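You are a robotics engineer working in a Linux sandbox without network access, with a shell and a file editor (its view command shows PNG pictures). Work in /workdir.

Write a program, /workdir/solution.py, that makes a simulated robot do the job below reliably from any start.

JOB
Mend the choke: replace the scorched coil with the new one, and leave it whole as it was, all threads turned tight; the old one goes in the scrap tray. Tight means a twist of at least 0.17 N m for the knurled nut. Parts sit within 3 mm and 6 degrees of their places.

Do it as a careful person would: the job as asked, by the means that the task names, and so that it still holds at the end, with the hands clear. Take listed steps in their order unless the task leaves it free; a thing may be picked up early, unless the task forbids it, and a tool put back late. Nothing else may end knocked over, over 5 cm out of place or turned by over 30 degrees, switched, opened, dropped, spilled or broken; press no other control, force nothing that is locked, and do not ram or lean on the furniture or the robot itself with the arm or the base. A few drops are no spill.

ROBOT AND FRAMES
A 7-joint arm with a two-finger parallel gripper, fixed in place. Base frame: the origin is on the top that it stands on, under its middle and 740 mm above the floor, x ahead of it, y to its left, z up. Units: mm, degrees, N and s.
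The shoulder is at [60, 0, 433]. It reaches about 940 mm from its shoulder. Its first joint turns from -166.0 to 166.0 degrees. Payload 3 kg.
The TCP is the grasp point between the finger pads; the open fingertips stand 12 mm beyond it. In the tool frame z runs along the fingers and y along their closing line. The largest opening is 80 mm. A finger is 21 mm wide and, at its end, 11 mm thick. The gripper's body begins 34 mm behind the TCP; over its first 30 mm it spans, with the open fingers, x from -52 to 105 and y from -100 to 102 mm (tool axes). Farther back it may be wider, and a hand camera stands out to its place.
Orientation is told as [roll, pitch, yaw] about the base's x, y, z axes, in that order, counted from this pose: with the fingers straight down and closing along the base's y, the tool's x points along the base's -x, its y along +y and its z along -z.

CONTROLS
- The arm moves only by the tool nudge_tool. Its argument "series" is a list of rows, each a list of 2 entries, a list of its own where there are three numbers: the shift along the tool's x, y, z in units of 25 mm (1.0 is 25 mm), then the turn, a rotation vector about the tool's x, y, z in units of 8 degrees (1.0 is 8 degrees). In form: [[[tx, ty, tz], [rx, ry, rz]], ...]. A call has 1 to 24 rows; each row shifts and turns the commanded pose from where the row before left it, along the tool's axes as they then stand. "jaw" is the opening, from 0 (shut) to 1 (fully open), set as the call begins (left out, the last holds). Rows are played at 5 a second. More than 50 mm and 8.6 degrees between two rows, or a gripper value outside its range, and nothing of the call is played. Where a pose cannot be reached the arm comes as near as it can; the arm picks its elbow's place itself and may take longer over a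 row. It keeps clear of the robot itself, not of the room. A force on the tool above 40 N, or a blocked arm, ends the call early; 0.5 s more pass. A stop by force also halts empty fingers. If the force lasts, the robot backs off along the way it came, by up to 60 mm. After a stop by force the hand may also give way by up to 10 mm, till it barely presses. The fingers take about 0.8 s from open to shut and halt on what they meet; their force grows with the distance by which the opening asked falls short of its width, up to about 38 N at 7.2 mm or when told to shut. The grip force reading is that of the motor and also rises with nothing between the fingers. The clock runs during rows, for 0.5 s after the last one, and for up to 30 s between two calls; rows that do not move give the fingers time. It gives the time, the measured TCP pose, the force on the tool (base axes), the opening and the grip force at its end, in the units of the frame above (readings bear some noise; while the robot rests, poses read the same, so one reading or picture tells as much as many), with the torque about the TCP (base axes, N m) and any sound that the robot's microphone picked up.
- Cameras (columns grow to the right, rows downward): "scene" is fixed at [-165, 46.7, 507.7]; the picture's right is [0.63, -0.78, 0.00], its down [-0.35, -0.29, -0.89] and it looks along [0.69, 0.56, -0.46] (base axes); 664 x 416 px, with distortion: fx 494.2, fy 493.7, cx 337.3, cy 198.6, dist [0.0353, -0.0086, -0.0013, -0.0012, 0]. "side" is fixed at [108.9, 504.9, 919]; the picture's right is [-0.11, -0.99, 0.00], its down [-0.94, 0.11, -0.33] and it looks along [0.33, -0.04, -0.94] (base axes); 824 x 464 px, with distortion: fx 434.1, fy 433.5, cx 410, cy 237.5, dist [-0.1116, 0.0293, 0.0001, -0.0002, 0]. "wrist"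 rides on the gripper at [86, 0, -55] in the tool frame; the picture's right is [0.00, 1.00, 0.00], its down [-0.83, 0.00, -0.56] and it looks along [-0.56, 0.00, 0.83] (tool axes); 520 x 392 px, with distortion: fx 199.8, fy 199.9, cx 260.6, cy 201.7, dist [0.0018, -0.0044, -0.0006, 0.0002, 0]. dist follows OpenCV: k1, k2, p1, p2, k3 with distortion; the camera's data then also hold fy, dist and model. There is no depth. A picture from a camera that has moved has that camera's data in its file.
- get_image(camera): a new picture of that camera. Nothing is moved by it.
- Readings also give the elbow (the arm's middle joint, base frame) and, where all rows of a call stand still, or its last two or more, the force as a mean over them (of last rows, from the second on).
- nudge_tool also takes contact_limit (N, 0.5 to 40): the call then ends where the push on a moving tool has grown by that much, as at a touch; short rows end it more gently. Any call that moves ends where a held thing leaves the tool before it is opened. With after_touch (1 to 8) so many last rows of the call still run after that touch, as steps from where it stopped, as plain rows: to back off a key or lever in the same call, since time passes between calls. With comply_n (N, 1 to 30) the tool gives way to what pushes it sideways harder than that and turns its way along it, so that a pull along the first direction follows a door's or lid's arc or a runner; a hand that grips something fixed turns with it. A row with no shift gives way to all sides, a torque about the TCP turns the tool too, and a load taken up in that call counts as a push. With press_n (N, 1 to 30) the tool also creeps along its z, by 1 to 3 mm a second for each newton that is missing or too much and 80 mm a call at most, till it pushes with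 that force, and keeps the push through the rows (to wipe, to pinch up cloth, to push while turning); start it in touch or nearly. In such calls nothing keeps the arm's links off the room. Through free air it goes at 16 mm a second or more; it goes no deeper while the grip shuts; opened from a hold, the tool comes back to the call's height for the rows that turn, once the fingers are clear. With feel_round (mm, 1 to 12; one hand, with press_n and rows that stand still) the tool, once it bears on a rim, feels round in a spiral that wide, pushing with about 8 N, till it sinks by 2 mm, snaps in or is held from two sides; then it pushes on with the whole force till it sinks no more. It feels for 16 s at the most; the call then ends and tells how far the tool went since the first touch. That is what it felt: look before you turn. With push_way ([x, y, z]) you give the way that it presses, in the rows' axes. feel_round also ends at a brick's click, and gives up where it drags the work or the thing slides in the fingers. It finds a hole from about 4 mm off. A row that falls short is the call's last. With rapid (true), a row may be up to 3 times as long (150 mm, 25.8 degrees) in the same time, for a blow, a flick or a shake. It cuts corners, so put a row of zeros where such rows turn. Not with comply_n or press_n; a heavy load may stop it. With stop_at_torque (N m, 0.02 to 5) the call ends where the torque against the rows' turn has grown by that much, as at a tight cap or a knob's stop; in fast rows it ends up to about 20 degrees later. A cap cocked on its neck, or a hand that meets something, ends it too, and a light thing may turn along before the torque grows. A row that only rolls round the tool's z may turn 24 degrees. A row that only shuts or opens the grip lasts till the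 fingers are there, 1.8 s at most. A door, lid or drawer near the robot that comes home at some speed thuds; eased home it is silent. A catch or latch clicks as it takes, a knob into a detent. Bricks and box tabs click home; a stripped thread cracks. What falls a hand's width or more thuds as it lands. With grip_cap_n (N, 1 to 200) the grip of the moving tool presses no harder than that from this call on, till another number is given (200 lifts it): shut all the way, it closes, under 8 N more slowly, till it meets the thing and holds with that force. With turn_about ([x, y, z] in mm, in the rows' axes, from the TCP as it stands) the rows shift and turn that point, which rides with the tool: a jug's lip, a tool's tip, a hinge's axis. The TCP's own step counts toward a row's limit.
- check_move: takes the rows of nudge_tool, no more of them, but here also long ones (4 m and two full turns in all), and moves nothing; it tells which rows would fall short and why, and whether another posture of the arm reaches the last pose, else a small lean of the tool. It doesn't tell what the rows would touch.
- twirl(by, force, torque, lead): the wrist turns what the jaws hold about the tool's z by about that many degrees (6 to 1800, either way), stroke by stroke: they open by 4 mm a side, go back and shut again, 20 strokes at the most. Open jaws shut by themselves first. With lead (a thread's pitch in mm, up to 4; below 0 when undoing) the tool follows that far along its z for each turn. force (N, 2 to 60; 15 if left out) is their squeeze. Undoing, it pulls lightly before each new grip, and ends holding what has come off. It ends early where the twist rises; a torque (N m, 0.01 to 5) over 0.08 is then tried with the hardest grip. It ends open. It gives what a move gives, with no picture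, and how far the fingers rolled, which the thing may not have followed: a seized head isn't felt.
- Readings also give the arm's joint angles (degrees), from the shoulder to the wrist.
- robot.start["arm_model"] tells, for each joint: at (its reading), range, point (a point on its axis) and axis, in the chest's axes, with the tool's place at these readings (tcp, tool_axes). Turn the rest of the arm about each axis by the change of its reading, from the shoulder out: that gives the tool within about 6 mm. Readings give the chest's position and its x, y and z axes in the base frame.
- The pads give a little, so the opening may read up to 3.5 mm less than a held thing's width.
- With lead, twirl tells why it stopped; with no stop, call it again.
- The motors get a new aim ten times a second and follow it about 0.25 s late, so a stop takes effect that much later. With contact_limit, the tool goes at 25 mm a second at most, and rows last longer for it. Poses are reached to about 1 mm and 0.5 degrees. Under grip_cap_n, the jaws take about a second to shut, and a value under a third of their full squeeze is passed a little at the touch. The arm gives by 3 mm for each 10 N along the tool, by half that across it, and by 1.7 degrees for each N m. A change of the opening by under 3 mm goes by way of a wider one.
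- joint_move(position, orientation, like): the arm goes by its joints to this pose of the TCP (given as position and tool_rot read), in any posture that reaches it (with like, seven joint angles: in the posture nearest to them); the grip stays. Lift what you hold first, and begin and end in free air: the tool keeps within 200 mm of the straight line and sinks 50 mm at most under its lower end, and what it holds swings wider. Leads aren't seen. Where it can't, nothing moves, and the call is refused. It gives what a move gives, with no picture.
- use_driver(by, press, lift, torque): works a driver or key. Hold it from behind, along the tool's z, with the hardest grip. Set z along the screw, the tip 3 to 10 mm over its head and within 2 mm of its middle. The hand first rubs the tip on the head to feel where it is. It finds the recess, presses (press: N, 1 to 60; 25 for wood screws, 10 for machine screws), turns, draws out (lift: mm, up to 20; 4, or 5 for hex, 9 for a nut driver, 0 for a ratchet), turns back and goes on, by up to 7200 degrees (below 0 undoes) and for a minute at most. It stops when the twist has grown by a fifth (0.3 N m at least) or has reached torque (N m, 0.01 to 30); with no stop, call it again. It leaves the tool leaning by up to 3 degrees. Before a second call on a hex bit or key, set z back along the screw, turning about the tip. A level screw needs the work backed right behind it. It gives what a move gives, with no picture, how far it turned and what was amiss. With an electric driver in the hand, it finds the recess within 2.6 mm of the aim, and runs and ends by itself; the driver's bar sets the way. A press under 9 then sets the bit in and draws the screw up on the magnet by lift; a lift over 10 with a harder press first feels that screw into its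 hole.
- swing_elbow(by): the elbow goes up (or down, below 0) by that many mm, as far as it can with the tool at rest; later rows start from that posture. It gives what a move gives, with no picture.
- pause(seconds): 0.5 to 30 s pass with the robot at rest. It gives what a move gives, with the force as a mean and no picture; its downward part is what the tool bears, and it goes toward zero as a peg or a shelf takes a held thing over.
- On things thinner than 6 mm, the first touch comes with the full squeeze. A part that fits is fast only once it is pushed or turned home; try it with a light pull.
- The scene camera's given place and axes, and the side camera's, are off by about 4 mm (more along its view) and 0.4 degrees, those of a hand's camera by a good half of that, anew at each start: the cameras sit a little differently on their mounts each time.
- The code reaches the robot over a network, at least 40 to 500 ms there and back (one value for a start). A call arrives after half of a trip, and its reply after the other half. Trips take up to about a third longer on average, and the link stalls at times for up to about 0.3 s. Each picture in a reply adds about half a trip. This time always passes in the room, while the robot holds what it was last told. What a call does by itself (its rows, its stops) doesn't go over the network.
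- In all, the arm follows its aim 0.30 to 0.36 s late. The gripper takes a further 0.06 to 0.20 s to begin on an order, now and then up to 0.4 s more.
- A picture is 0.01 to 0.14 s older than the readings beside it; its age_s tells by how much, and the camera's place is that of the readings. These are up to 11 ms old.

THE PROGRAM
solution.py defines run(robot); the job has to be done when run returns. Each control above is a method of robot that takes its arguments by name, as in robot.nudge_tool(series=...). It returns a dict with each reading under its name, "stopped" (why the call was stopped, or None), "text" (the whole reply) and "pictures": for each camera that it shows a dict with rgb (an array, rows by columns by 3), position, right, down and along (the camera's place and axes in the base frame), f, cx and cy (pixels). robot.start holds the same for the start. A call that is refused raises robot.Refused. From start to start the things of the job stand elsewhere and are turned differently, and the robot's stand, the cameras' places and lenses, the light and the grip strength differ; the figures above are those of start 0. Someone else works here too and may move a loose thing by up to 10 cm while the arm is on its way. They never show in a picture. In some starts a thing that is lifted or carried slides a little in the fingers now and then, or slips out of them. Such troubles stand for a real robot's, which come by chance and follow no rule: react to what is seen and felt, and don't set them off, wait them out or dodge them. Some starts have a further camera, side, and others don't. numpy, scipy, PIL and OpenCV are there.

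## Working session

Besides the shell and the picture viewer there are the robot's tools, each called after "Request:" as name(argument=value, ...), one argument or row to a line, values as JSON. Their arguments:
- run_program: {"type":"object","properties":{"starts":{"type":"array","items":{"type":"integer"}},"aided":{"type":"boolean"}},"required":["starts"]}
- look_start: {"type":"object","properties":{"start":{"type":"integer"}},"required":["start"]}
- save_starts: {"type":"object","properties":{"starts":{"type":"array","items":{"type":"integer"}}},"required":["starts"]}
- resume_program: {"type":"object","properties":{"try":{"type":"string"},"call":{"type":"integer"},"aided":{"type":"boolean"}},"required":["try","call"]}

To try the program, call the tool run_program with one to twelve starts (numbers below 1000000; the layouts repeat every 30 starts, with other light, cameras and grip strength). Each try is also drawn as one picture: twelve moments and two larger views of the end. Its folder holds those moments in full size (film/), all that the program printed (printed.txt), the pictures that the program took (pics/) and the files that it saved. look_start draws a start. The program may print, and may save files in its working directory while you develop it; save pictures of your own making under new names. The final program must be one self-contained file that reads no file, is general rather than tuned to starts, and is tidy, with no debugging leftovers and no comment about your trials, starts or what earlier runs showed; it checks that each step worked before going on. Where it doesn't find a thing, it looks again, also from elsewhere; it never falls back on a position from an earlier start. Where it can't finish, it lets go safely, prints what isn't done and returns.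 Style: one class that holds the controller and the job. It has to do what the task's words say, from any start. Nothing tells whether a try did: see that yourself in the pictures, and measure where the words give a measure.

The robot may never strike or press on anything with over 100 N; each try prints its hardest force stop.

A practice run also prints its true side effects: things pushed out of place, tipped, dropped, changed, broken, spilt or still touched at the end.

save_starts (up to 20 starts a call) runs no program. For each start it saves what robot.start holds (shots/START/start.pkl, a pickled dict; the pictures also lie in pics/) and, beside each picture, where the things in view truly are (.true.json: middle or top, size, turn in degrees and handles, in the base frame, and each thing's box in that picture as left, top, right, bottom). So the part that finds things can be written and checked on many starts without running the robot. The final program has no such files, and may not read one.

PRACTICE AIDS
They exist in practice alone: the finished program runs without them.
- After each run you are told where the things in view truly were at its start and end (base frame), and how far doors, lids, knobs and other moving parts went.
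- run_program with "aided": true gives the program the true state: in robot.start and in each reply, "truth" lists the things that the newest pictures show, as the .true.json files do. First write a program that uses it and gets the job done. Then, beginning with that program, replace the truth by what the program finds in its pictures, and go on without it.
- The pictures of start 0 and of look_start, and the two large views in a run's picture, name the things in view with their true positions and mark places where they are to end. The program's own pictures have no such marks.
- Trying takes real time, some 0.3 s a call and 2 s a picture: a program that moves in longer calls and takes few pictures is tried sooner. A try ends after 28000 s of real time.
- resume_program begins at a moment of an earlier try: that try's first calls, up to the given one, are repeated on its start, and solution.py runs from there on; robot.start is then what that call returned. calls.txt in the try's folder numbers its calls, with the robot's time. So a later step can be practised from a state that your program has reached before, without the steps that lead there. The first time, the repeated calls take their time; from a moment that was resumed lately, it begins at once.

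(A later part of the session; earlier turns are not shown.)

```bash
cd /workdir; cat dev/p4_job.py | sed -n 520,1070p
```

```text
    def seat_yaws(self, part):
        """Bars are held lengthwise, and the same way round each time; rings and coils askew,
        which keeps the camera off the studs."""
        point = spot(self.seat_of(part))
        if part.threaded:
            return [float(bearing(point) + ROLL_RANGE[1])]
        for sides in ([part.facing], (35, 145, 215, 325) if part.round else (0, 180)):
            yaws = [heading(self.choke) + side for side in sides if side is not None]
            yaws = [float(unwound(point, yaw)) for yaw in yaws if roll_left(point, yaw) >= 0]
            if yaws:
                return yaws

    def booked(self, part):
        """The relief, with the other parts' places and the room that the fingers need there."""
        relief = self.relief(part)
        for other in self.parts:
            pose = other.pose if other.place == "bench" else other.park
            if other is not part and other is not self.tray and pose is not None:
                area = stamp(patch(pose, other.length, other.width)) | stamp(patch(pose, 22, other.width + 30))
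                relief = np.maximum(relief, area * np.float32(other.height))
        return relief

    def parking_costs(self, part, in_hand, feet, yaw, reliefs):
        """What speaks against standing a part at these points.  One that is not upright yet needs
        room for the hand to lean both ways."""
        hand = standing(part, in_hand, UP * 0, yaw)
        hands = [hand]
        if righting(in_hand)[1] > 5:
            hands += [leaning(spot(hand), yaw, pitch) for pitch in LEAN_RANGE[:, 1]]
        own = apply(hand @ in_hand, part.points[::4])
        points = np.vstack([own, *(apply(pose, underside(part.width + 14, 12)) for pose in hands)])
        points[:, 2] = np.maximum(points[:, 2] - 3, 0.5)
        cost = np.where(roll_left(feet, yaw) > 12 + 0.5 * np.linalg.norm(lean_of(hand)), 0.0, np.inf)
        for pose in hands:
            cost[overreach(feet + spot(pose), pose[:3, 2]) > 0] = np.inf
        edge = look_up(room(~self.bench), feet[:, None] + own).min(1)
        cost += np.where(edge < 14, np.inf, 3 * np.maximum(45 - edge, 0))
        for price, relief in reliefs:
            left = np.isfinite(cost)
            cost[left] += np.where(overlap(relief, feet[left, None] + points) > 0, price, 0)
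        return cost

    def plan_parking(self, part, in_hand, origin, yaws):
        """A clear spot on the bench near the origin, with a clear way to it and little turning."""
        relief = self.booked(part)
        reliefs = [(price, spread(relief, by)) for price, by in ((np.inf, 5), (120, 10), (50, 20))]
        feet = GRID[::2, ::2][(self.bench & (relief == 0))[::2, ::2]]
        feet = feet[(radius(feet) > 330) & (radius(feet) < 750)]
        way = look_up(room(~self.free), np.linspace(origin, feet, 12))
        cost = np.linalg.norm(feet - at_height(origin, 0), axis=1) + 3 * np.maximum(radius(feet) - 660, 0)
        cost += 4 * np.maximum(min(way[0, 0], 100) - way.min(0), 0)
        best = (np.inf, None)
        for yaw in sorted(yaws[0] + np.arange(0, 360, 15), key=lambda yaw: abs(wrap(yaw - yaws[0]))):
            total = cost + 0.8 * np.min([np.abs(unwound(feet, yaw) - other) for other in yaws], axis=0)
            near = total < best[0]
            if near.any():
                total = total[near] + self.parking_costs(part, in_hand, feet[near], yaw, reliefs)
                if total.min() < best[0]:
                    best = (total.min(), upright(feet[near][total.argmin()], yaw))
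        if best[1] is None:
            raise RuntimeError(f"there is no room on the bench for the {part.name}")
        part.park = best[1]

    def plan_grasp(self, part):
        """The grasp that is clear of other things and does most to get the part upright; None if
        there is none."""
        relief = self.relief(part)
        wide, best = spread(relief, 10), (np.inf, None)
        usual = heading(part.park) if part.park is not None else self.yaw()
        for grasp in grasps(part):
            points = apply(grasp.hand, underside(round(grasp.width) + 14))
            lift = max(overlap(relief, points) + 1.5, 0)
            tips = grasp.hand[2, 3] + lift - 12 * abs(grasp.hand[2, 2]) - 10 * abs(grasp.hand[2, 0])
            waist = apply(grasp.pose, part.waist + [grasp.shift, 0, 0])[2]
            grasp.hand, yaw = raised(grasp.hand, lift), yaw_of(grasp.hand)
            lean = np.linalg.norm(lean_of(grasp.hand))
            if ((lift > 3.5 if grasp.kind == "usual" else tips > waist - 1.5)
                    or roll_left(spot(grasp.hand), yaw) < 0.5 * lean
                    or overreach(spot(grasp.hand), grasp.hand[:3, 2]) > 0):
                continue
            cost = (2 * righting(inverse(grasp.hand) @ grasp.pose)[1] + GRASP_PRICES[grasp.kind] + 0.3 * lean
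                    + 0.5 * abs(grasp.shift) + 20 * (overlap(wide, points) > lift) + 0.04 * abs(wrap(yaw - usual))
                    + 2 * (grasp.width - part.width) * (grasp.kind == "rough") + failures(part, grasp.hand))
            if cost < best[0]:
                best = (cost, grasp)
        return best[1] if best[0] < 700 else None

    def plan_drag(self, part):
        """A pose of the shut fingers on top of a part, and a shift that draws it into the open."""
        relief, fingers = self.relief(part), underside(0)
        wide = spread(relief, 10)
        own, waist = apply(part.pose, part.points), apply(part.pose, part.waist)
        tops = own[own[:, 2] > own[:, 2].max() - 2]
        middle = tops.mean(0)
        tops = [middle, *(top + (middle - top) * 0.25 for top in tops[::1 + len(tops) // 16])]
        hands = [leaning(top, yaw, pitch) @ frame([10 * np.sign(pitch), 0, -12]) for top in tops
                 for yaw in range(0, 360, 15) for pitch in range(-30, 46, 15) if roll_left(top, yaw) > 25]
        hand = min(hands, key=lambda hand: (
            10 * sum(max(overlap(plan, apply(hand, fingers)), 0) for plan in (relief, wide))
            + 0.3 * tilt(hand @ frame(UP * 0, FINGERS_DOWN)) + 0.5 * apart(spot(hand), middle)
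            + 60 * overreach(spot(hand), hand[:3, 2]) + failures(part, hand)))
        points = np.vstack([own + UP, apply(hand, fingers)])
        shifts = ray(np.arange(0, 360, 15))[:, None] * np.arange(0, 131, 10)[:, None]
        clashes = (look_up(relief, shifts[:, :, None] + points) > points[:, 2]).sum(2)
        rim = look_up(room(~self.bench), waist + shifts)
        blocked = (clashes > clashes[0, 0] + 2) | (overreach(spot(hand) + shifts, hand[:3, 2]) > 3)
        gain = (np.minimum(look_up(room(relief > own[:, 2].min() + 5), waist + shifts), 120)
                + np.minimum(rim, 50) - 0.1 * np.linalg.norm(shifts, axis=2))
        gain[np.maximum.accumulate(blocked, axis=1)] = -np.inf
        gain[:, 0] = -1000
        return hand, shifts.reshape(-1, 3)[gain.argmax()]

    def nuts_in_reach(self, centres, yaw, spare=0):
        reach = np.array([radius(centres + ray(yaw) * x) for x in STUDS])
        return (reach.min(0) >= NUT_REACH[0] + spare) & (reach.max(0) <= NUT_REACH[1] - spare)

    def plan_slide(self):
        """Two poses of the choke, after a swing about one end and after a straight shift, that
        bring both nuts within reach by a short and clear way."""
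        low, high = room(~self.bench | (relief_of(self.loose()) > 0)), room(~self.free)
        rim = loop(rectangle(240, 84), 0)[::3, :3]
        least = min(look_up(low, apply(self.choke, rim)).min(), 14)
        best = (np.inf, None)
        for end, twist in product((-120, 120), range(-60, 61, 10)):
            swing = [pivoted(self.choke, [end, 0, 0], UP * twist * share) for share in np.linspace(0, 1, 6)]
            origin, facing = spot(swing[-1]), heading(swing[-1])
            goals = plan_grid(origin, 160, 8).reshape(-1, 3)
            goals = goals[self.nuts_in_reach(goals, facing, 12)]
            if len(goals) and all(look_up(low, apply(pose, rim)).min() >= least for pose in swing):
                left = np.array([look_up(low, share * (goals - origin)[:, None] + apply(swing[-1], rim)).min(1)
                                 for share in (0.2, 0.4, 0.6, 0.8, 1)])
                headroom = np.min([look_up(high, goals + ray(facing) * x) for x in STUDS], axis=0)
                cost = (np.linalg.norm(goals - origin, axis=1) + 2.5 * abs(twist) + 30 * bool(twist)
                        + 2 * np.maximum(30 - left[-1], 0) + 4 * np.maximum(60 - headroom, 0))
                cost[left.min(0) < least] = np.inf
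                if cost.min() < best[0]:
                    best = (cost.min(), [swing[-1], upright(goals[cost.argmin()], facing)])
        if best[1] is None:
            raise RuntimeError("there is no room to bring the nuts within reach")
        return best[1]

    # -------------------------------------------------------------------------------- handling

    def haul(self, way, along):
        """Slide the whole choke through these poses by one place on its clamp bar, taking some of
        its weight."""
        grips = [frame([along, 0, 94], turn(UP * side) @ FINGERS_DOWN) for side in (0, 180)]
        grip = max(grips, key=lambda grip: min(
            10, *(roll_left(spot(pose @ grip), yaw_of(pose @ grip)) for pose in way))
            - 0.01 * abs(yaw_of(way[0] @ grip) - self.yaw()))
        self.travel(lifted_to(way[0] @ grip, 160), jaw=0.55)
        self.check_choke(self.look())
        self.glide(raised(way[0] @ grip, 30), step=20)
        if self.lower(way[0] @ grip, 6, force=6, fine=4):
            raise Setback("the fingers met something beside the clamp bar")
        self.set_jaw(0)
        if abs(self.reading["opening"] - 24) > 4:
            raise Setback("the fingers missed the clamp bar")
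        gripped, poses = self.tool(), route(self.aim, raised(way[0] @ grip, 9), 3)
        for pose in way[1:]:
            poses += route(poses[-1], raised(pose @ grip, 9), 6)
        self.play(poses)
        self.move(lifted_to(self.aim, 94), 3)
        moved = self.tool() @ inverse(gripped) @ self.choke
        self.choke = upright(at_height(spot(moved), 0), heading(moved))
        self.set_jaw(44)
        self.rise(160)
        self.study_choke()

    def slide(self, goal):
        """Swing the choke by the end that has further to go, and then shift it by its middle."""
        twist = wrap(heading(goal) - heading(self.choke))
        if abs(twist) > 4:
            ways = np.linalg.norm(apply(goal, STUD_FEET) - apply(self.choke, STUD_FEET), axis=1)
            side = np.sign(ways[1] - ways[0])
            self.haul([pivoted(self.choke, [-120 * side, 0, 0], UP * by)
                       for by in np.linspace(0, twist + np.sign(twist), 9)], 65 * side)
        shift = spot(goal) - spot(self.choke)
        if np.linalg.norm(shift) > 6:
            way = [self.choke, frame(shift + 4 * shift / np.linalg.norm(shift)) @ self.choke]
            reach = {x: radius([apply(pose, [x, 0, 0]) for pose in way]) for x in range(-45, 46, 15)}
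            self.haul(way, min(reach, key=lambda x: abs(x) + 10 * np.abs(reach[x] - reach[x].clip(320, 765)).sum()))

    def bring_in_reach(self):
        if not self.nuts_in_reach(spot(self.choke), heading(self.choke)):
            for goal in self.plan_slide():
                self.trail.append(self.choke)
                self.slide(goal)
            if not self.nuts_in_reach(spot(self.choke), heading(self.choke)):
                raise Setback("the choke did not slide all the way")

    def slide_back(self):
        """Return the choke along the way it came."""
        while len(self.trail) > 1:
            self.slide(self.trail[-1])
            self.trail.pop()
        for home in self.trail * 3:
            self.slide(home)
        if any(apart(spot(self.choke), spot(home)) > 25 for home in self.trail):
            raise Setback("the choke did not slide all the way")

    def close_on(self, part, hand, least, most):
        """Go down round a part and grip it; its width should be between two values."""
        if self.lower(hand, 4, force=5) and self.aim[2, 3] > hand[2, 3] + 3:
            raise Setback(f"the fingers came down on something at the {part.name}")
        self.set_jaw(0)
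        if not least - 3 < self.reading["opening"] < most + 1.8:
            raise Setback(f"the fingers did not close on the {part.name}")

    def take(self, part, hand, pose):
        """Note how a part lies in the hand; the pads have centred and squared it."""
        self.in_hand = inverse(hand) @ pose
        self.in_hand[::2, 3] = spot(inverse(self.tool()) @ pose)[::2]
        self.held, self.held_width, part.place = part, self.reading["opening"], "hand"
        self.held_as_usual = True

    def release(self, place):
        part = self.held
        part.pose, part.place, self.held = self.tool() @ self.in_hand, place, None
        self.set_jaw(self.held_width + 14)

    def foot_height(self):
        return apply(self.tool() @ self.in_hand, self.held.points)[:, 2].min()

    def reach_for_seated(self, part, yaw):
        """Hover over a part on the choke, check that all is in place, and grip it."""
        pose = upright(spot(self.seat_of(part)), yaw)
        self.travel(lifted_to(pose @ part.grip, 160), jaw=(part.width + 14) / 80)
        self.check_choke(self.look())
        self.close_on(part, pose @ part.grip, part.width, part.width)
        return pose

    def lift_off(self, part):
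        wanted = unwound(spot(part.park), heading(part.park)) if part.park is not None else self.yaw()
        yaw = min(self.seat_yaws(part), key=lambda yaw: abs(yaw - wanted))
        pose = self.reach_for_seated(part, yaw)
        self.take(part, pose @ part.grip, pose)
        part.facing = round(yaw - heading(self.choke))
        if not self.move(raised(self.aim, part.entry - part.seat[2] + 8), 5, contact_limit=20):
            raise Setback(f"the {part.name} is stuck")

    def nut_is_fast(self):
        """Try the gripped nut with a light pull, and go back if it holds."""
        start = self.aim
        self.move(raised(start, 4), 2)
        self.play([self.aim] * 3)
        fast = self.reading.get("mean force", self.reading["force"])[2] < -3.5
        if fast:
            self.move(start, 4)
        return fast

    def unscrew(self, nut):
        stroke = np.ptp(ROLL_RANGE)
        yaw = self.seat_yaws(nut)[0] - stroke
        self.reach_for_seated(nut, yaw)
        for _ in range(14):
            self.roll(stroke, lead=min(stroke / 360, THREAD - nut.off), jaw=0)
            nut.off = min(nut.off + stroke / 360, THREAD)
            if abs(self.reading["opening"] - nut.width) > 3:
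                raise Setback("the fingers lost the nut")
            if nut.off == THREAD and not self.nut_is_fast():
                self.take(nut, self.tool(), self.tool() @ inverse(nut.grip))
                self.glide(raised(self.aim, 10), step=5)
                return
            self.roll(yaw - self.yaw(), jaw=(nut.width + 12) / 80)
        raise RuntimeError("a nut does not come off")

    def drag(self, part):
        """Draw a part out from where the fingers cannot get round it, by pressing on its top."""
        hand, shift = self.plan_drag(part)
        part.place = "lost"
        part.tried.append(hand)
        self.travel(lifted_to(hand, max(hand[2, 3] + 60, OVER_CHOKE)), jaw=0)
        if self.lower(raised(hand, -8), 14, force=4) and self.aim[2, 3] < hand[2, 3] + 6:
            down = (-self.aim[2, :3]).round(4).tolist()
            self.play([self.aim] * 5, press_n=10, push_way=down)
            self.move(frame(shift) @ self.aim, 5, press_n=10, push_way=down)
            part.pose = frame(shift) @ part.pose
        self.glide(raised(self.aim, 15), step=5)
        raise Setback(f"the fingers cannot get round the {part.name}")

    def look_closely(self, part, grasp):
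        """Correct a grasp of a part on the bench by a picture from just above it."""
        if not self.see(part, [self.look()], spot(grasp.pose), 130):
            part.place = "lost"
            raise Setback(f"the {part.name} is not where it was")
        pose = min(alike(part, part.pose), key=lambda pose: np.abs(pose - grasp.pose)[:3, :3].max())
        if part.round:
            pose = frame(spot(pose), grasp.pose[:3, :3])
        change = pose @ inverse(grasp.pose)
        if apart(spot(pose), spot(grasp.pose)) > 12 or abs(heading(change)) > 8:
            raise Setback(f"the {part.name} had moved")
        grasp.hand, grasp.pose = change @ grasp.hand, pose

    def pick_up(self, part):
        grasp = self.plan_grasp(part)
        if grasp is None:
            self.drag(part)
        self.travel(raised(grasp.hand, 85), jaw=min((grasp.width + 14) / 80, 1))
        if part.place == "bench":
            self.look_closely(part, grasp)
        astray, part.place = part.place == "astray", "lost"
        part.tried.append(grasp.hand)
        self.close_on(part, grasp.hand, part.height if grasp.kind == "rough" else grasp.width, grasp.width)
        self.take(part, grasp.hand, grasp.pose)
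        self.held_as_usual = grasp.kind == "usual"
        if astray and not self.move(raised(self.aim, 25), 5, contact_limit=15):
            self.release("lost")
            raise Setback(f"the {part.name} is caught")
        part.tried.pop()

    def take_up(self, part):
        """Get a part into the fingers, wherever it is."""
        if part.place == "lost":
            self.hunt(part)
        if part.place == "seat":
            self.unscrew(part) if part.threaded else self.lift_off(part)
        elif part.place != "hand":
            self.pick_up(part)

    def set_down(self, foot, yaw):
        """Lower the held part until it stands; True if that is at the expected height."""
        goal = standing(self.held, self.in_hand, foot, yaw)
        if self.aim[2, 3] > goal[2, 3] + 50:
            self.glide(raised(goal, 42), step=20)
        return self.lower(raised(goal, -8), 17) and abs(self.foot_height() - foot[2]) < 10

    def set_aside(self):
        """Stand the held part on the bench.  After a makeshift grip that is a setback, since the
        part has to be looked at and taken anew."""
        part = self.held
        reliefs = [(np.inf, self.booked(part))]
        if part.park is None or np.isinf(self.parking_costs(
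                part, self.in_hand, spot(part.park)[None], heading(part.park), reliefs)[0]):
            self.plan_parking(part, self.in_hand, spot(self.aim), [self.yaw()])
        foot, yaw = spot(part.park), heading(part.park)
        self.carry(standing(part, self.in_hand, foot, yaw))
        if not self.set_down(foot, yaw):
            self.bench &= ~stamp(patch(part.park, part.length, part.width))
            raise Setback(f"the bench is not clear for the {part.name}")
        if not self.held_as_usual:
            self.release("lost")
            raise Setback(f"the {part.name} needs a new grip")
        self.release("bench")
        part.pose = upright(at_height(spot(part.pose), 0), heading(part.pose))

    def is_down(self):
        """Whether the held part is on its seat.  One that seems a little high may only have slid
        in the fingers, which a picture tells."""
        part, seat = self.held, self.seat_of(self.held)
        high = self.foot_height() - seat[2, 3]
        if not 3 < high < 10:
            return abs(high) <= 3
        views = [self.look()]
        down, up = (fit(views, placed(part.solids), pose, (1, 1, 0.7, 0, 0, 0.3), self.scene(), spans=(4, 2.5))
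                    for pose in (seat, lifted_to(seat, part.entry)))
        return down.score > max(up.score, 0.3)

    def insert(self):
        """Put the held part over its posts and down on its seat."""
        part = self.held
        part.off = THREAD * part.threaded
        foot = spot(self.seat_of(part))
        yaw = min(self.seat_yaws(part), key=lambda yaw: abs(yaw - self.yaw()))
        self.carry(standing(part, self.in_hand, foot, yaw))
        for along, across, twist in ATTEMPTS[:3 if part.round else None]:
            goal = standing(part, self.in_hand, foot + ray(yaw) * along + ray(yaw + 90) * across, yaw + twist)
            entry = raised(goal, part.entry - foot[2])
            self.glide(raised(entry, 10), step=10)
            touched = self.lower(raised(entry, -4), 10, force=2, fine=1)
            if not touched or self.foot_height() < part.entry - 2.5:
                touched = self.lower(raised(goal, -5), 12, force=6)
            if not touched:
                break
            if part.round and self.foot_height() > foot[2] + 3:
                self.play([self.aim] * 2, press_n=8, feel_round=4)
            if self.is_down():
                return
            self.glide(lifted_to(self.aim, entry[2, 3] + 10), step=5)
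        self.set_aside()
        self.study_choke()
        raise Setback(f"the {part.name} does not go over its posts")

    def turn_nut(self, nut, turns):
        """Run the gripped nut down by so many turns, taking a new grip where the wrist's range ends."""
        goal = nut.off - turns
        while nut.off > goal + 0.01:
            low, high = bearing(spot(self.aim)) + np.array(ROLL_RANGE)
            by = min((nut.off - goal) * 360, high - low)
            if self.yaw() - low < by - 1:
                self.roll(30 * ((high - self.yaw() + 1) // 30), jaw=(nut.width + 12) / 80)
                by = min(by, self.yaw() - low + 1)
            before = self.yaw()
            self.roll(-by, lead=-by / 360, jaw=0)
            if abs(self.reading["opening"] - nut.width) > 3 or before - self.yaw() < 1:
                raise Setback("the fingers lost the nut")
            nut.off -= (before - self.yaw()) / 360

    def creep(self, nut, twist):
        """Turn the gripped nut on in small steps until it has twice resisted with this twist, or
        until the pads only slip on it."""
        felt = [0.0]
        while sum(np.array(felt) > twist) < 2 and sum(np.array(felt) > 0.21) < 14:
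            if len(felt) > 150:
                raise RuntimeError("a nut does not get tight")
            if self.yaw() - bearing(spot(self.aim)) < ROLL_RANGE[0] + 8:
                self.roll(270, lead=-0.5, jaw=(nut.width + 12) / 80)
                self.set_jaw(0)
            step = 7 if felt[-1] < 0.1 else 3
            self.roll(-step)
            nut.off = max(nut.off - step / 360, 0)
            felt.append(self.reading["torque"][2])

    # ------------------------------------------------------------------------------------- job

    def persist(self, step, *arguments):
        """Each step starts from whatever state it finds, so after a setback it is simply redone."""
        for _ in range(20):
            try:
                return step(*arguments)
            except Setback as setback:
                reason = setback
                self.back_off()
        raise RuntimeError(reason)

    def back_off(self):
        try:
            if not self.held:
                self.set_jaw(max(self.reading["opening"] + 14, 40))
            self.rise(OVER_CHOKE + 20)
        except Setback:
            pass

    def fetch(self, part):
        """Get a part into the fingers in the usual way, with a new grip if need be."""
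        self.take_up(part)
        if not self.held_as_usual:
            self.set_aside()

    def take_off(self, part):
        self.take_up(part)
        self.set_aside()

    def scrap(self, coil):
        self.fetch(coil)
        for _ in range(3):
            middle = spot(self.tray.pose)
            foot = around(np.clip(300, radius(middle), radius(middle) + 18), bearing(middle), 4)
            relief = spread(self.relief(self.tray), 15)
            hands = [reachable(standing(coil, self.in_hand, foot, yaw)) for yaw in self.yaw() + np.arange(0, 360, 15)
                     if roll_left(foot, yaw) > 10]
            hand = min(hands, key=lambda hand: abs(yaw_of(hand) - self.yaw())
                       + 20 * max(overlap(relief, apply(hand, underside(58, 10))), 0))
            self.carry(hand, floor=70)
            if not self.see(self.tray, [self.look()], middle, 130):
                self.set_aside()
                self.hunt(self.tray)
                raise Setback("the tray had moved")
            if apart(spot(self.tray.pose), middle) < 6:
                if not self.set_down(foot, yaw_of(hand)):
                    raise Setback("the coil did not reach the tray's floor")
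                self.release("tray")
                self.rise(110)
                if self.weigh_up(coil, [self.look()], coil.pose, (4, 4, 3, 0, 0, 0)).score < 0.3:
                    coil.place = "lost"
                    raise Setback("the coil does not stand in the tray")
                coil.park = None
                return
        raise Setback("the tray does not stay in its place")

    def put_on(self, part):
        if part.place == "lost":
            self.hunt(part)
        if part.place == "seat" and not part.threaded:
            return
        self.fetch(part)
        self.insert()
        if part.threaded:
            part.place, self.held = "seat", None
            self.turn_nut(part, THREAD - 0.3)
            if not self.nut_is_fast():
                self.take(part, self.tool(), self.tool() @ inverse(part.grip))
                raise Setback("the nut has not caught its thread")
            self.set_jaw(part.width + 14)
        else:
            self.release("seat")
            self.rise(160)
            if not self.on_seat(part, [self.look()]):
                part.place = "lost"
                raise Setback(f"the {part.name} is not on its seat")
        part.park = None

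    def tighten(self, nut, twist):
        self.reach_for_seated(nut, self.seat_yaws(nut)[0])
        self.creep(nut, twist)
        self.set_jaw(nut.width + 14)

    def steps(self):
        """The job, step by step; each is named before it is done."""
        yield "finding the choke, the new coil and the tray"
        self.persist(self.survey)
        leg = self.scorched_leg(self.persist(self.study_choke))
        self.bench, self.free = map_bench(self.views, self.scene(), spot(self.choke))
        old_coil, ring = self.coils[leg], self.rings[leg]
        old_coil.name, self.new_coil.seat = "scorched coil", old_coil.seat
        yield "bringing both nuts within reach"
        self.persist(self.bring_in_reach)
        for part in (*self.bars, ring, *self.nuts):
            self.plan_parking(part, inverse(part.grip), spot(self.seat_of(part)), self.seat_yaws(part))
        for part in (*self.nuts, *self.bars, ring):
            yield f"taking off the {part.name}"
            self.persist(self.take_off, part)
        yield "putting the scorched coil in the tray"
        self.persist(self.scrap, old_coil)
        self.persist(self.study_choke)
        for part in (self.new_coil, ring, *reversed(self.bars), *self.nuts):
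            yield f"putting on the {part.name}"
            self.persist(self.put_on, part)
        yield "tightening the nuts"
        first, second = self.nuts
        for nut, twist in ((second, 0.12), (first, TIGHT), (second, TIGHT), (first, TIGHT - 0.04)):
            self.persist(self.tighten, nut, twist)
        yield "sliding the choke back to its place"
        self.persist(self.slide_back)

    def let_go(self):
        """Put down what is held, open the fingers and lift them clear."""
        if self.held:
            self.set_aside()
        self.back_off()
        self.rise(260)

    def run(self):
        doing = None
        try:
            for doing in self.steps():
                pass
            print("The choke is mended and the scorched coil is in the tray.")
        except (RuntimeError, self.robot.Refused) as trouble:
            print(f"Not done: {doing}, and all that follows it: {trouble}.")
        try:
            self.persist(self.let_go)
        except (RuntimeError, self.robot.Refused) as trouble:
            print(f"The hand could not be put safely away: {trouble}.")


def run(robot):
    ChokeRepair(robot).run()
```

```bash
cd /workdir; cat dev/p2_parts.py dev/p3_map.py; cat dev/spy.py dev/exp_slip.py; cat dev/ed.py dev/s.sh dev/v.sh
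```

```text
# --------------------------------------------------------------------------------------- parts

FINGERS_DOWN = np.diag([-1.0, 1.0, -1.0])
LEGS = (-60.0, 0.0, 60.0)
STUDS = (-102.0, 102.0)
CORE = [block(240, 84, 0, 8), block(150, 26, 8, 22),
        *(drum(5.5, 8, 113, x) for x in STUDS), *(drum(20, 22, 67, x) for x in LEGS),
        *(drum(4.8, 67, 88, x) for x in (LEGS[0], LEGS[2]))]
TRAY = [block(120, 120, 0, 30, corner=4, rim=5, hollow=26)]
NUT = [drum(24.2, 8, 20, bore=7), drum(14, 0, 8, bore=7)]
CLAMP = [block(226, 23.8, 0, 10, corner=5, holes=(102, 8))]
INSULATOR = [block(150, 22, 0, 10, corner=1.5, holes=(60, 7))]
YOKE = [block(150, 26, 0, 14, holes=(60, 7))]
RING = [drum(34, 0, 11, bore=24)]
COIL = [drum(44, 0, 34, bore=23.4)]


def part(name, solids, size, grip, seat, entry, tint):
    """size is length, width and height, grip the TCP's height over the foot, seat the foot's x
    and z in the choke, entry the foot's height as the holes meet their posts, and tint a test of
    the top's red, green and blue.  The long bar is held off its middle, so that the camera sees
    one of its holes.  place is "seat", "hand", "bench", "tray", "astray" or "lost"."""
    length, width, height = size
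    across = np.linspace(-0.3, 0.3, 15) * length * (length != width)
    face = np.c_[across, np.zeros(15), np.full(15, height)]
    if length == width:
        face += ray(np.arange(15) * 24) * 0.42 * width
    return Record(name=name, solids=solids, length=length, width=width, height=height,
                  round=length == width, threaded=solids is NUT, tint=tint, face=face,
                  points=np.vstack([solid.edges[:, :3] for solid in solids]),
                  waist=UP * (solids[0].low + solids[0].high) / 2,
                  grip=frame([-12 * (length > 200), 0, grip], FINGERS_DOWN),
                  seat=np.array([seat[0], 0.0, seat[1]]), entry=entry,
                  place="seat", pose=None, park=None, facing=None, off=0.0, tried=[])


def nut_on(stud):
    return part("knurled nut", NUT, (24.2, 24.2, 20), 15.5, (stud, 101), 113,
                lambda r, g, b: (g > 1.15 * b) & (r - g < 1.2 * (g - b)))


def coil_on(leg, name):
    return part(name, COIL, (44, 44, 34), 36, (leg, 22), 67,
                lambda r, g, b: (r > 1.4 * b) & (g > 1.25 * b))


def ring_on(leg):
    return part("spacer ring", RING, (34, 34, 11), 13.5, (leg, 56), 67,
                lambda r, g, b: (r < 1.25 * g) & (g < 1.55 * b))


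def bars():
    """From the top down."""
    return [
        part("clamp bar", CLAMP, (226, 24, 10), 13.5, (0, 91), 113, lambda r, g, b: r < 1.3 * b),
        part("insulating bar", INSULATOR, (150, 22, 10), 13.5, (0, 81), 88,
             lambda r, g, b: r > 1.2 * g),
        part("iron yoke", YOKE, (150, 26, 14), 14, (0, 67), 88, lambda r, g, b: r < 1.12 * g),
    ]


def scrap_tray():
    return part("scrap tray", TRAY, (120, 120.1, 30), 0, (0, 0), 0, lambda r, g, b: r > 1.25 * g)


def alike(part, pose):
    """The poses that a part's symmetry makes the same as this one."""
    if part.round and 10 < tilt(pose) < 170:
        pose = pose @ upright(UP * 0, np.degrees(np.arctan2(pose[2, 1], pose[2, 0])))
    sides = [pose] if part.threaded else [pose, pivoted(pose, part.waist, [0, 180, 0])]
    return [side @ upright(UP * 0, spin) for side in sides
            for spin in range(0, 360, 15 if part.round else 180)]


def attitudes(part):
    """The ways a part may come to rest, with its waist over the origin, and the yaws that differ."""
    if part.round:
        leans = [([0, pitch, 0], range(0, 360, 20) if pitch % 180 else [0])
                 for pitch in range(0, 181 if part.threaded else 91, 18)]
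    else:
        leans = [([roll, 0, 0], range(0, 180, 3)) for roll in (0, 22, 90, -22)]
        leans += [([0, pitch, 0], range(0, 360, 3)) for pitch in (5, 12, 22)]
    poses = [(frame(UP * 0, turn(lean)) @ frame(-part.waist), yaws) for lean, yaws in leans]
    return [(raised(pose, -apply(pose, part.points)[:, 2].min()), yaws) for pose, yaws in poses]


# ----------------------------------------------------------------------------------- bench map

CELL = 5.0
GRID = plan_grid((0, 0), 1000, CELL)


def cells(points):
    """Column and row in GRID of each point."""
    index = ((np.asarray(points)[..., :2] - GRID[0, 0, :2]) / CELL).round().astype(np.int32)
    return index.clip(0, len(GRID) - 1)


def look_up(plan, points):
    index = cells(points)
    return plan[index[..., 1], index[..., 0]]


def patch(pose, length, width, ahead=0.0):
    """Points that fill a rectangle in a pose's frame, its middle that far along x."""
    x, y = np.meshgrid(np.linspace(-length / 2, length / 2, int(length / 3) + 2) + ahead,
                       np.linspace(-width / 2, width / 2, int(width / 3) + 2))
    return apply(pose, np.c_[x.ravel(), y.ravel(), np.zeros(x.size)])


def stamp(points):
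    plan = np.zeros(GRID.shape[:2], bool)
    index = cells(points)
    plan[index[:, 1], index[:, 0]] = True
    return plan


def room(blocked):
    """How far each cell is from the nearest blocked one."""
    return cv2.distanceTransform((~blocked).astype(np.uint8), cv2.DIST_L2, 5) * CELL


def closed(plan, gap):
    return room(room(plan) > gap) > gap


def relief_of(body):
    """How high a body stands on each cell."""
    relief = np.zeros(GRID.shape[:2], np.float32)
    for pose, solid in body:
        points = apply(pose, solid.edges[:, :3])
        index = cells(points)
        top = float(points[:, 2].max() - solid.hollow)
        relief = np.maximum(relief, cv2.fillConvexPoly(0 * relief, cv2.convexHull(index), top))
        np.maximum.at(relief, (index[:, 1], index[:, 0]), points[:, 2])
    return relief


def spread(relief, by):
    size = 2 * round(by / CELL) + 1
    return cv2.dilate(relief, cv2.getStructuringElement(cv2.MORPH_ELLIPSE, (size, size)))


def overlap(relief, points):
    """How far a set of points has to rise to be clear of the relief."""
    return (look_up(relief, points) - points[..., 2]).max(-1)


def ground_in(view, seeds, body):
    """Three masks of a picture: bare bench or floor (wide smooth areas of about the seed points'
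    colour), what the known body covers, and sharp edges."""
    covered = np.zeros_like(view.clear)
    for pose, solid in body:
        where = project(view, apply(pose, solid.edges[:, :3]))
        where = where[(where != -99).all(1)]
        if len(where):
            cv2.fillConvexPoly(covered, cv2.convexHull(where.round().astype(np.int32)), 1)
    covered = cv2.dilate(covered, np.ones((9, 9), np.uint8))
    tone = np.log(view.image + 20)
    fine = cv2.GaussianBlur(tone, (0, 0), 0.7) - cv2.GaussianBlur(tone, (0, 0), 4)
    slope = sum(cv2.Sobel(fine, cv2.CV_32F, *order, scale=1 / 8) ** 2 for order in ((1, 0), (0, 1)))
    slope = np.sqrt(slope.mean(2))
    smooth = cv2.erode(((slope < 0.016) & (view.clear > covered)).astype(np.uint8), np.ones((3, 3)))
    _, labels, stats, _ = cv2.connectedComponentsWithStats(smooth, connectivity=4)
    where = project(view, seeds)
    tones = sample(tone, where)[sample(smooth, where, cv2.INTER_NEAREST, cv2.BORDER_CONSTANT) > 0]
    if len(tones) < 20:
        return None
    bare, off = np.zeros_like(covered), tone - np.median(tones, axis=0)
    for label in 1 + np.flatnonzero(stats[1:, cv2.CC_STAT_AREA] > 800):
        typical = np.median(off[labels == label], axis=0)
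        if np.ptp(typical) < 0.16 and -0.4 < typical.mean() < 0.32 - 2 * np.ptp(typical):
            bare[labels == label] = 1
    bare[off.mean(2) < -0.55] = 0
    return cv2.dilate(bare, np.ones((5, 5))), covered, (slope > 0.011).astype(np.uint8)


def inside_rim(rim, inside):
    """The cells on the same side as a point of each long straight line in the rim."""
    result = None
    for _ in range(3):
        lines = cv2.HoughLines(rim.astype(np.uint8), 1, np.pi / 720, 45)
        if lines is None:
            break
        reach, angle = lines[0, 0]
        side = (GRID - GRID[0, 0]) @ ray(np.degrees(angle)) - reach * CELL
        side *= np.sign(look_up(side, inside))
        rim = rim & (np.abs(side) > 4 * CELL)
        result = side > 0 if result is None else result & (side > 0)
    return result


def map_bench(views, body, inside):
    """Where the bench can take a part, and where nothing but the known body stands up from it.
    A place in the air is free if a picture shows bare ground, or that body, behind it."""
    distance = room(relief_of(body) > 0)
    seeds = GRID[(distance > 10) & (distance < 30)]
    counts = np.zeros(GRID.shape[:2] + (3,))
    through = {40: np.zeros(GRID.shape[:2], bool), 85: np.zeros(GRID.shape[:2], bool)}
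    for view in views:
        masks = ground_in(view, seeds, body)
        if masks is None:
            continue
        bare, covered, sharp = masks
        open_to_view = view.clear > covered
        shown = np.dstack([bare, sharp & open_to_view, open_to_view])
        eye = spot(view.camera)
        steep = np.linalg.norm(GRID - at_height(eye, 0), axis=2, keepdims=True) < 1.5 * eye[2]
        counts += steep * sample(shown, project(view, GRID), cv2.INTER_NEAREST, cv2.BORDER_CONSTANT)
        for height, free in through.items():
            where = project(view, GRID + UP * height)
            free |= sample(bare | covered, where, cv2.INTER_NEAREST, cv2.BORDER_CONSTANT) > 0
    bare, sharp = (counts[..., i] / np.maximum(counts[..., 2], 1) for i in (0, 1))
    bench = closed((bare > 0.45) | (distance < 18), 10)
    within = inside_rim((sharp > 0.55) & (cv2.blur(sharp, (13, 13)) < 0.42) & bench, inside)
    bench &= distance < 70 if within is None else within
    labels = cv2.connectedComponents(bench.astype(np.uint8), connectivity=4)[1]
    return labels == look_up(labels, inside), closed(through[40] & through[85], 10)


# ======== DEV ONLY ========
import pickle, time, traceback, functools
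np.set_printoptions(suppress=True,precision=1,linewidth=250)
_f=None; _log=[]; _depth=[0]; _job=[None]; _truth={}
def say(*a): print(' '*_depth[0]+' '.join(map(str,a)),file=_f,flush=True)
class Spy:
    def __init__(s,r): s._r=r; s.start=r.start; s.Refused=r.Refused; s.n=0; s.last=r.start
    def __getattr__(s,name):
        def call(**k):
            s.n+=1; r=getattr(s._r,name)(**k)
            for t in r.get('truth',[]):
                if 'centre' in t: _truth.setdefault(s.n,[]).append(t)
            if name=='get_image':
                j=_job[0]
                _log.append({'n':s.n,**{k:v for k,v in s.last.items() if k not in('pictures','truth','text')},'truth':r.get('truth',[]),'mount':j.mount.copy(),'choke':j.choke,'held':j.held and j.held.name,'in_hand':j.in_hand,'parts':[(p.name,p.place,p.pose,p.off) for p in j.parts]})
                say('#%d look'%s.n); return r
            s.last=r; s.note=(name,k); return r
        return call
def _d(x):
    if isinstance(x,Record): return getattr(x,'name','view')
    if isinstance(x,np.ndarray) and x.shape==(4,4): return f'<{spot(x)} {heading(x):.1f}>'
    if isinstance(x,float): return f'{x:.2f}'
    if isinstance(x,(list,tuple)): return '['+','.join(_d(y) for y in x[:6])+']'
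    return str(x)
def _err(name,pose):
    if not _truth: return ''
    T=[t for n in range(_job[0].robot.n-6*(name!='choke core'),_job[0].robot.n+1)[::-1] for t in _truth.get(n,[]) if t['name']==name]
    if not T: return 'unseen'
    t=min(T,key=lambda t:np.linalg.norm(np.array(t['centre'])-spot(pose)))
    c=apply(pose,[0,0,t['size'][2]/2])
    return f"ERR {c-t['centre']} yaw {wrap(heading(pose)-t['yaw'],180):.1f} tilt {t['tilt']}"
def _trace(name):
    f=getattr(ChokeRepair,name)
    def g(self,*a,**k):
        say('>',name,*map(_d,a)); _depth[0]+=1
        try: r=f(self,*a,**k)
        except Exception as e:
            if not hasattr(e,'_seen'): e._seen=1; say('!!',type(e).__name__,e)
            raise
        finally: _depth[0]-=1
        if name=='search_choke': say('  =',r and _d(r.pose),r and _err('choke core',r.pose),_sc)
        elif name=='see': say('  =',r,r and _d(a[0].pose),r and _err(a[0].name,a[0].pose),_sc)
        elif name in('on_seat','is_down'): say('  =',r,_sc)
        elif name=='plan_grasp': say('  =',r and (spot(r.hand),round(yaw_of(r.hand)),lean_of(r.hand),r.kind,round(r.shift),round(r.width),round(righting(inverse(r.hand)@r.pose)[1])))
        elif name=='locate': say('  =',[(round(merit(f),2),spot(f.pose).round().tolist(),round(tilt(f.pose))) for f in r])
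        elif name=='hunt': say('  =',a[0].place,apply(inverse(self.choke),spot(a[0].pose)),round(tilt(a[0].pose)),_err(a[0].name,a[0].pose))
        elif name=='plan_drag': say('  =',spot(r[0]),lean_of(r[0]),r[1],overlap(self.relief(a[0]),apply(r[0],underside(0))))
        elif name=='plan_parking': say('  =',_d(a[0].park))
        elif name=='study_choke': say('  =',_d(self.choke),_err('choke core',self.choke),_sc)
        elif name=='bring_in_reach': np.savez_compressed('map.npz',bench=self.bench,free=self.free)
        elif r is not None and name!='reach_for_seated': say('  =',_d(r))
        _sc.clear()
        return r
    setattr(ChokeRepair,name,g)
_sc=[]; _lf=[0]; _fit=fit; _col=colour_at
def fit(*a,**k):
    r=_lf[0]=_fit(*a,**k); _sc.append((round(r.score,2),r.count)); return r
def colour_at(*a):
    r=_col(*a); _sc.append('/'.join('%d'%x for x in r)); return r
_play=ChokeRepair.play
def _p(self,poses,**k):
    want=poses[-1]
    try: return _play(self,poses,**k)
    finally:
        l=self.reading; T=self.tool()
        std=('clock','position','tool_rot','force','torque','opening','gripper_force','joint angles','elbow','joints allow','chest','mean force')
        ex=[x for x in l['text'].split('\n') if x and not x.startswith(std)]
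        say(f"#{self.robot.n} {l['clock']:.0f}s n{len(poses)}",spot(T),round(self.yaw(),1),'e',spot(T)-spot(want),(T[:3,:3]@turn_between(want[:3,:3],T[:3,:3])),'F',np.array(l.get('mean force',l['force'])),'T%.2f'%l['torque'][2],'op',l['opening'],'j3',round(l['joint angles'][2]),' '.join(f'{a}={_d(b)}' for a,b in k.items()),('STOP '+l['stopped']) if l['stopped'] else '',*ex)
ChokeRepair.play=_p
for _n in 'survey study_choke scorched_leg first_bearing swing bring_in_reach search_choke see on_seat is_down plan_grasp haul drag plan_drag locate hunt plan_parking plan_slide slide take_off scrap put_on tighten unscrew lift_off pick_up set_aside insert turn_nut creep back_off let_go'.split():
    if hasattr(ChokeRepair,_n): _trace(_n)
def run(robot):
    global _f
    _f=open('log.txt','w'); t=time.process_time()
    j=_job[0]=ChokeRepair(Spy(robot))
    try: j.run()
    except Exception: say(traceback.format_exc()); print(traceback.format_exc()[-600:])
    finally: pickle.dump(_log,open('log.pkl','wb')); say('cpu',time.process_time()-t)

# ---- practice only: let some parts fall on their way, to exercise the recovery
_carry=ChokeRepair.carry; _n=[0]; _R=[None]
def _c(self,goal,floor=30):
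    if _R[0] is None:
        _R[0]=np.random.default_rng(int(abs(self.robot.start['position'][0])*10)+SALT); _R.append(set(_R[0].choice(16,DROPS,replace=False).tolist()))
    rng=_R[0]
    if not self.held_as_usual: return _carry(self,goal,floor)
    _n[0]+=1
    if _n[0]-1 not in _R[1]: return _carry(self,goal,floor)
    got=[]; self.sweep=lambda poses,**k: got.extend(poses); _carry(self,goal,floor); del self.sweep
    k=int(rng.integers(1,max(2,len(got)-1))); self.sweep(got[:k])
    say('INDUCED',self.held.name,apply(inverse(self.choke),spot(self.tool()@self.in_hand)))
    self.play(got[k:k+2] or [self.aim],jaw=(self.held_width+5)/80); self.set_jaw(0); self.check_hold()
    raise Setback('induced drop did not happen')
ChokeRepair.carry=_c
import re
p='/workdir/dev/p4_job.py'; s=open(p).read()
def sub(a,b,n=1):
    global s
    assert s.count(a)>=1,('missing',a)
    assert n!=1 or s.count(a)==1,('many',a)
    s=s.replace(a,b)
def meth(name,new,ind='    '):
    """replace a whole def"""
    global s
    m=re.search(r'^'+ind+r'def '+name+r'\(.*?(?=^'+ind+r'(def |class |# -)|^\S|\Z)',s,re.S|re.M)
    assert m,name
    tail=re.search(r'\n*\Z',m.group(0)).group(0)
    s=s[:m.start()]+(new.strip('\n')+tail if new else '')+s[m.end():]
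def save(): open(p,'w').write(s)
#!/bin/sh
# summary of runs: s.sh 013
for d in runs/$1_start*; do echo "== $d $(tail -1 $d/log.txt | cut -c1-9) $(grep -c 'press_n' $d/log.txt) feel; $(cat $d/printed.txt | tr '\n' ' ' | cut -c1-200)"; grep -n '!!' $d/log.txt | sed 's/InterruptedError //; s/  */ /g' | cut -c1-130 | head -${2:-8}; done
#!/bin/sh
# compact log view: v.sh run from to [width]
sed -n "$2,$3p" runs/$1/log.txt | sed 's/stopped in row/r/; s/the force on the tool changed by as much as was asked.*/touch/; s/contact_limit/cl/; s/\[ */[/g; s/  */ /g; s/ j3 [-0-9]*//' | cut -c1-${4:-170}
```

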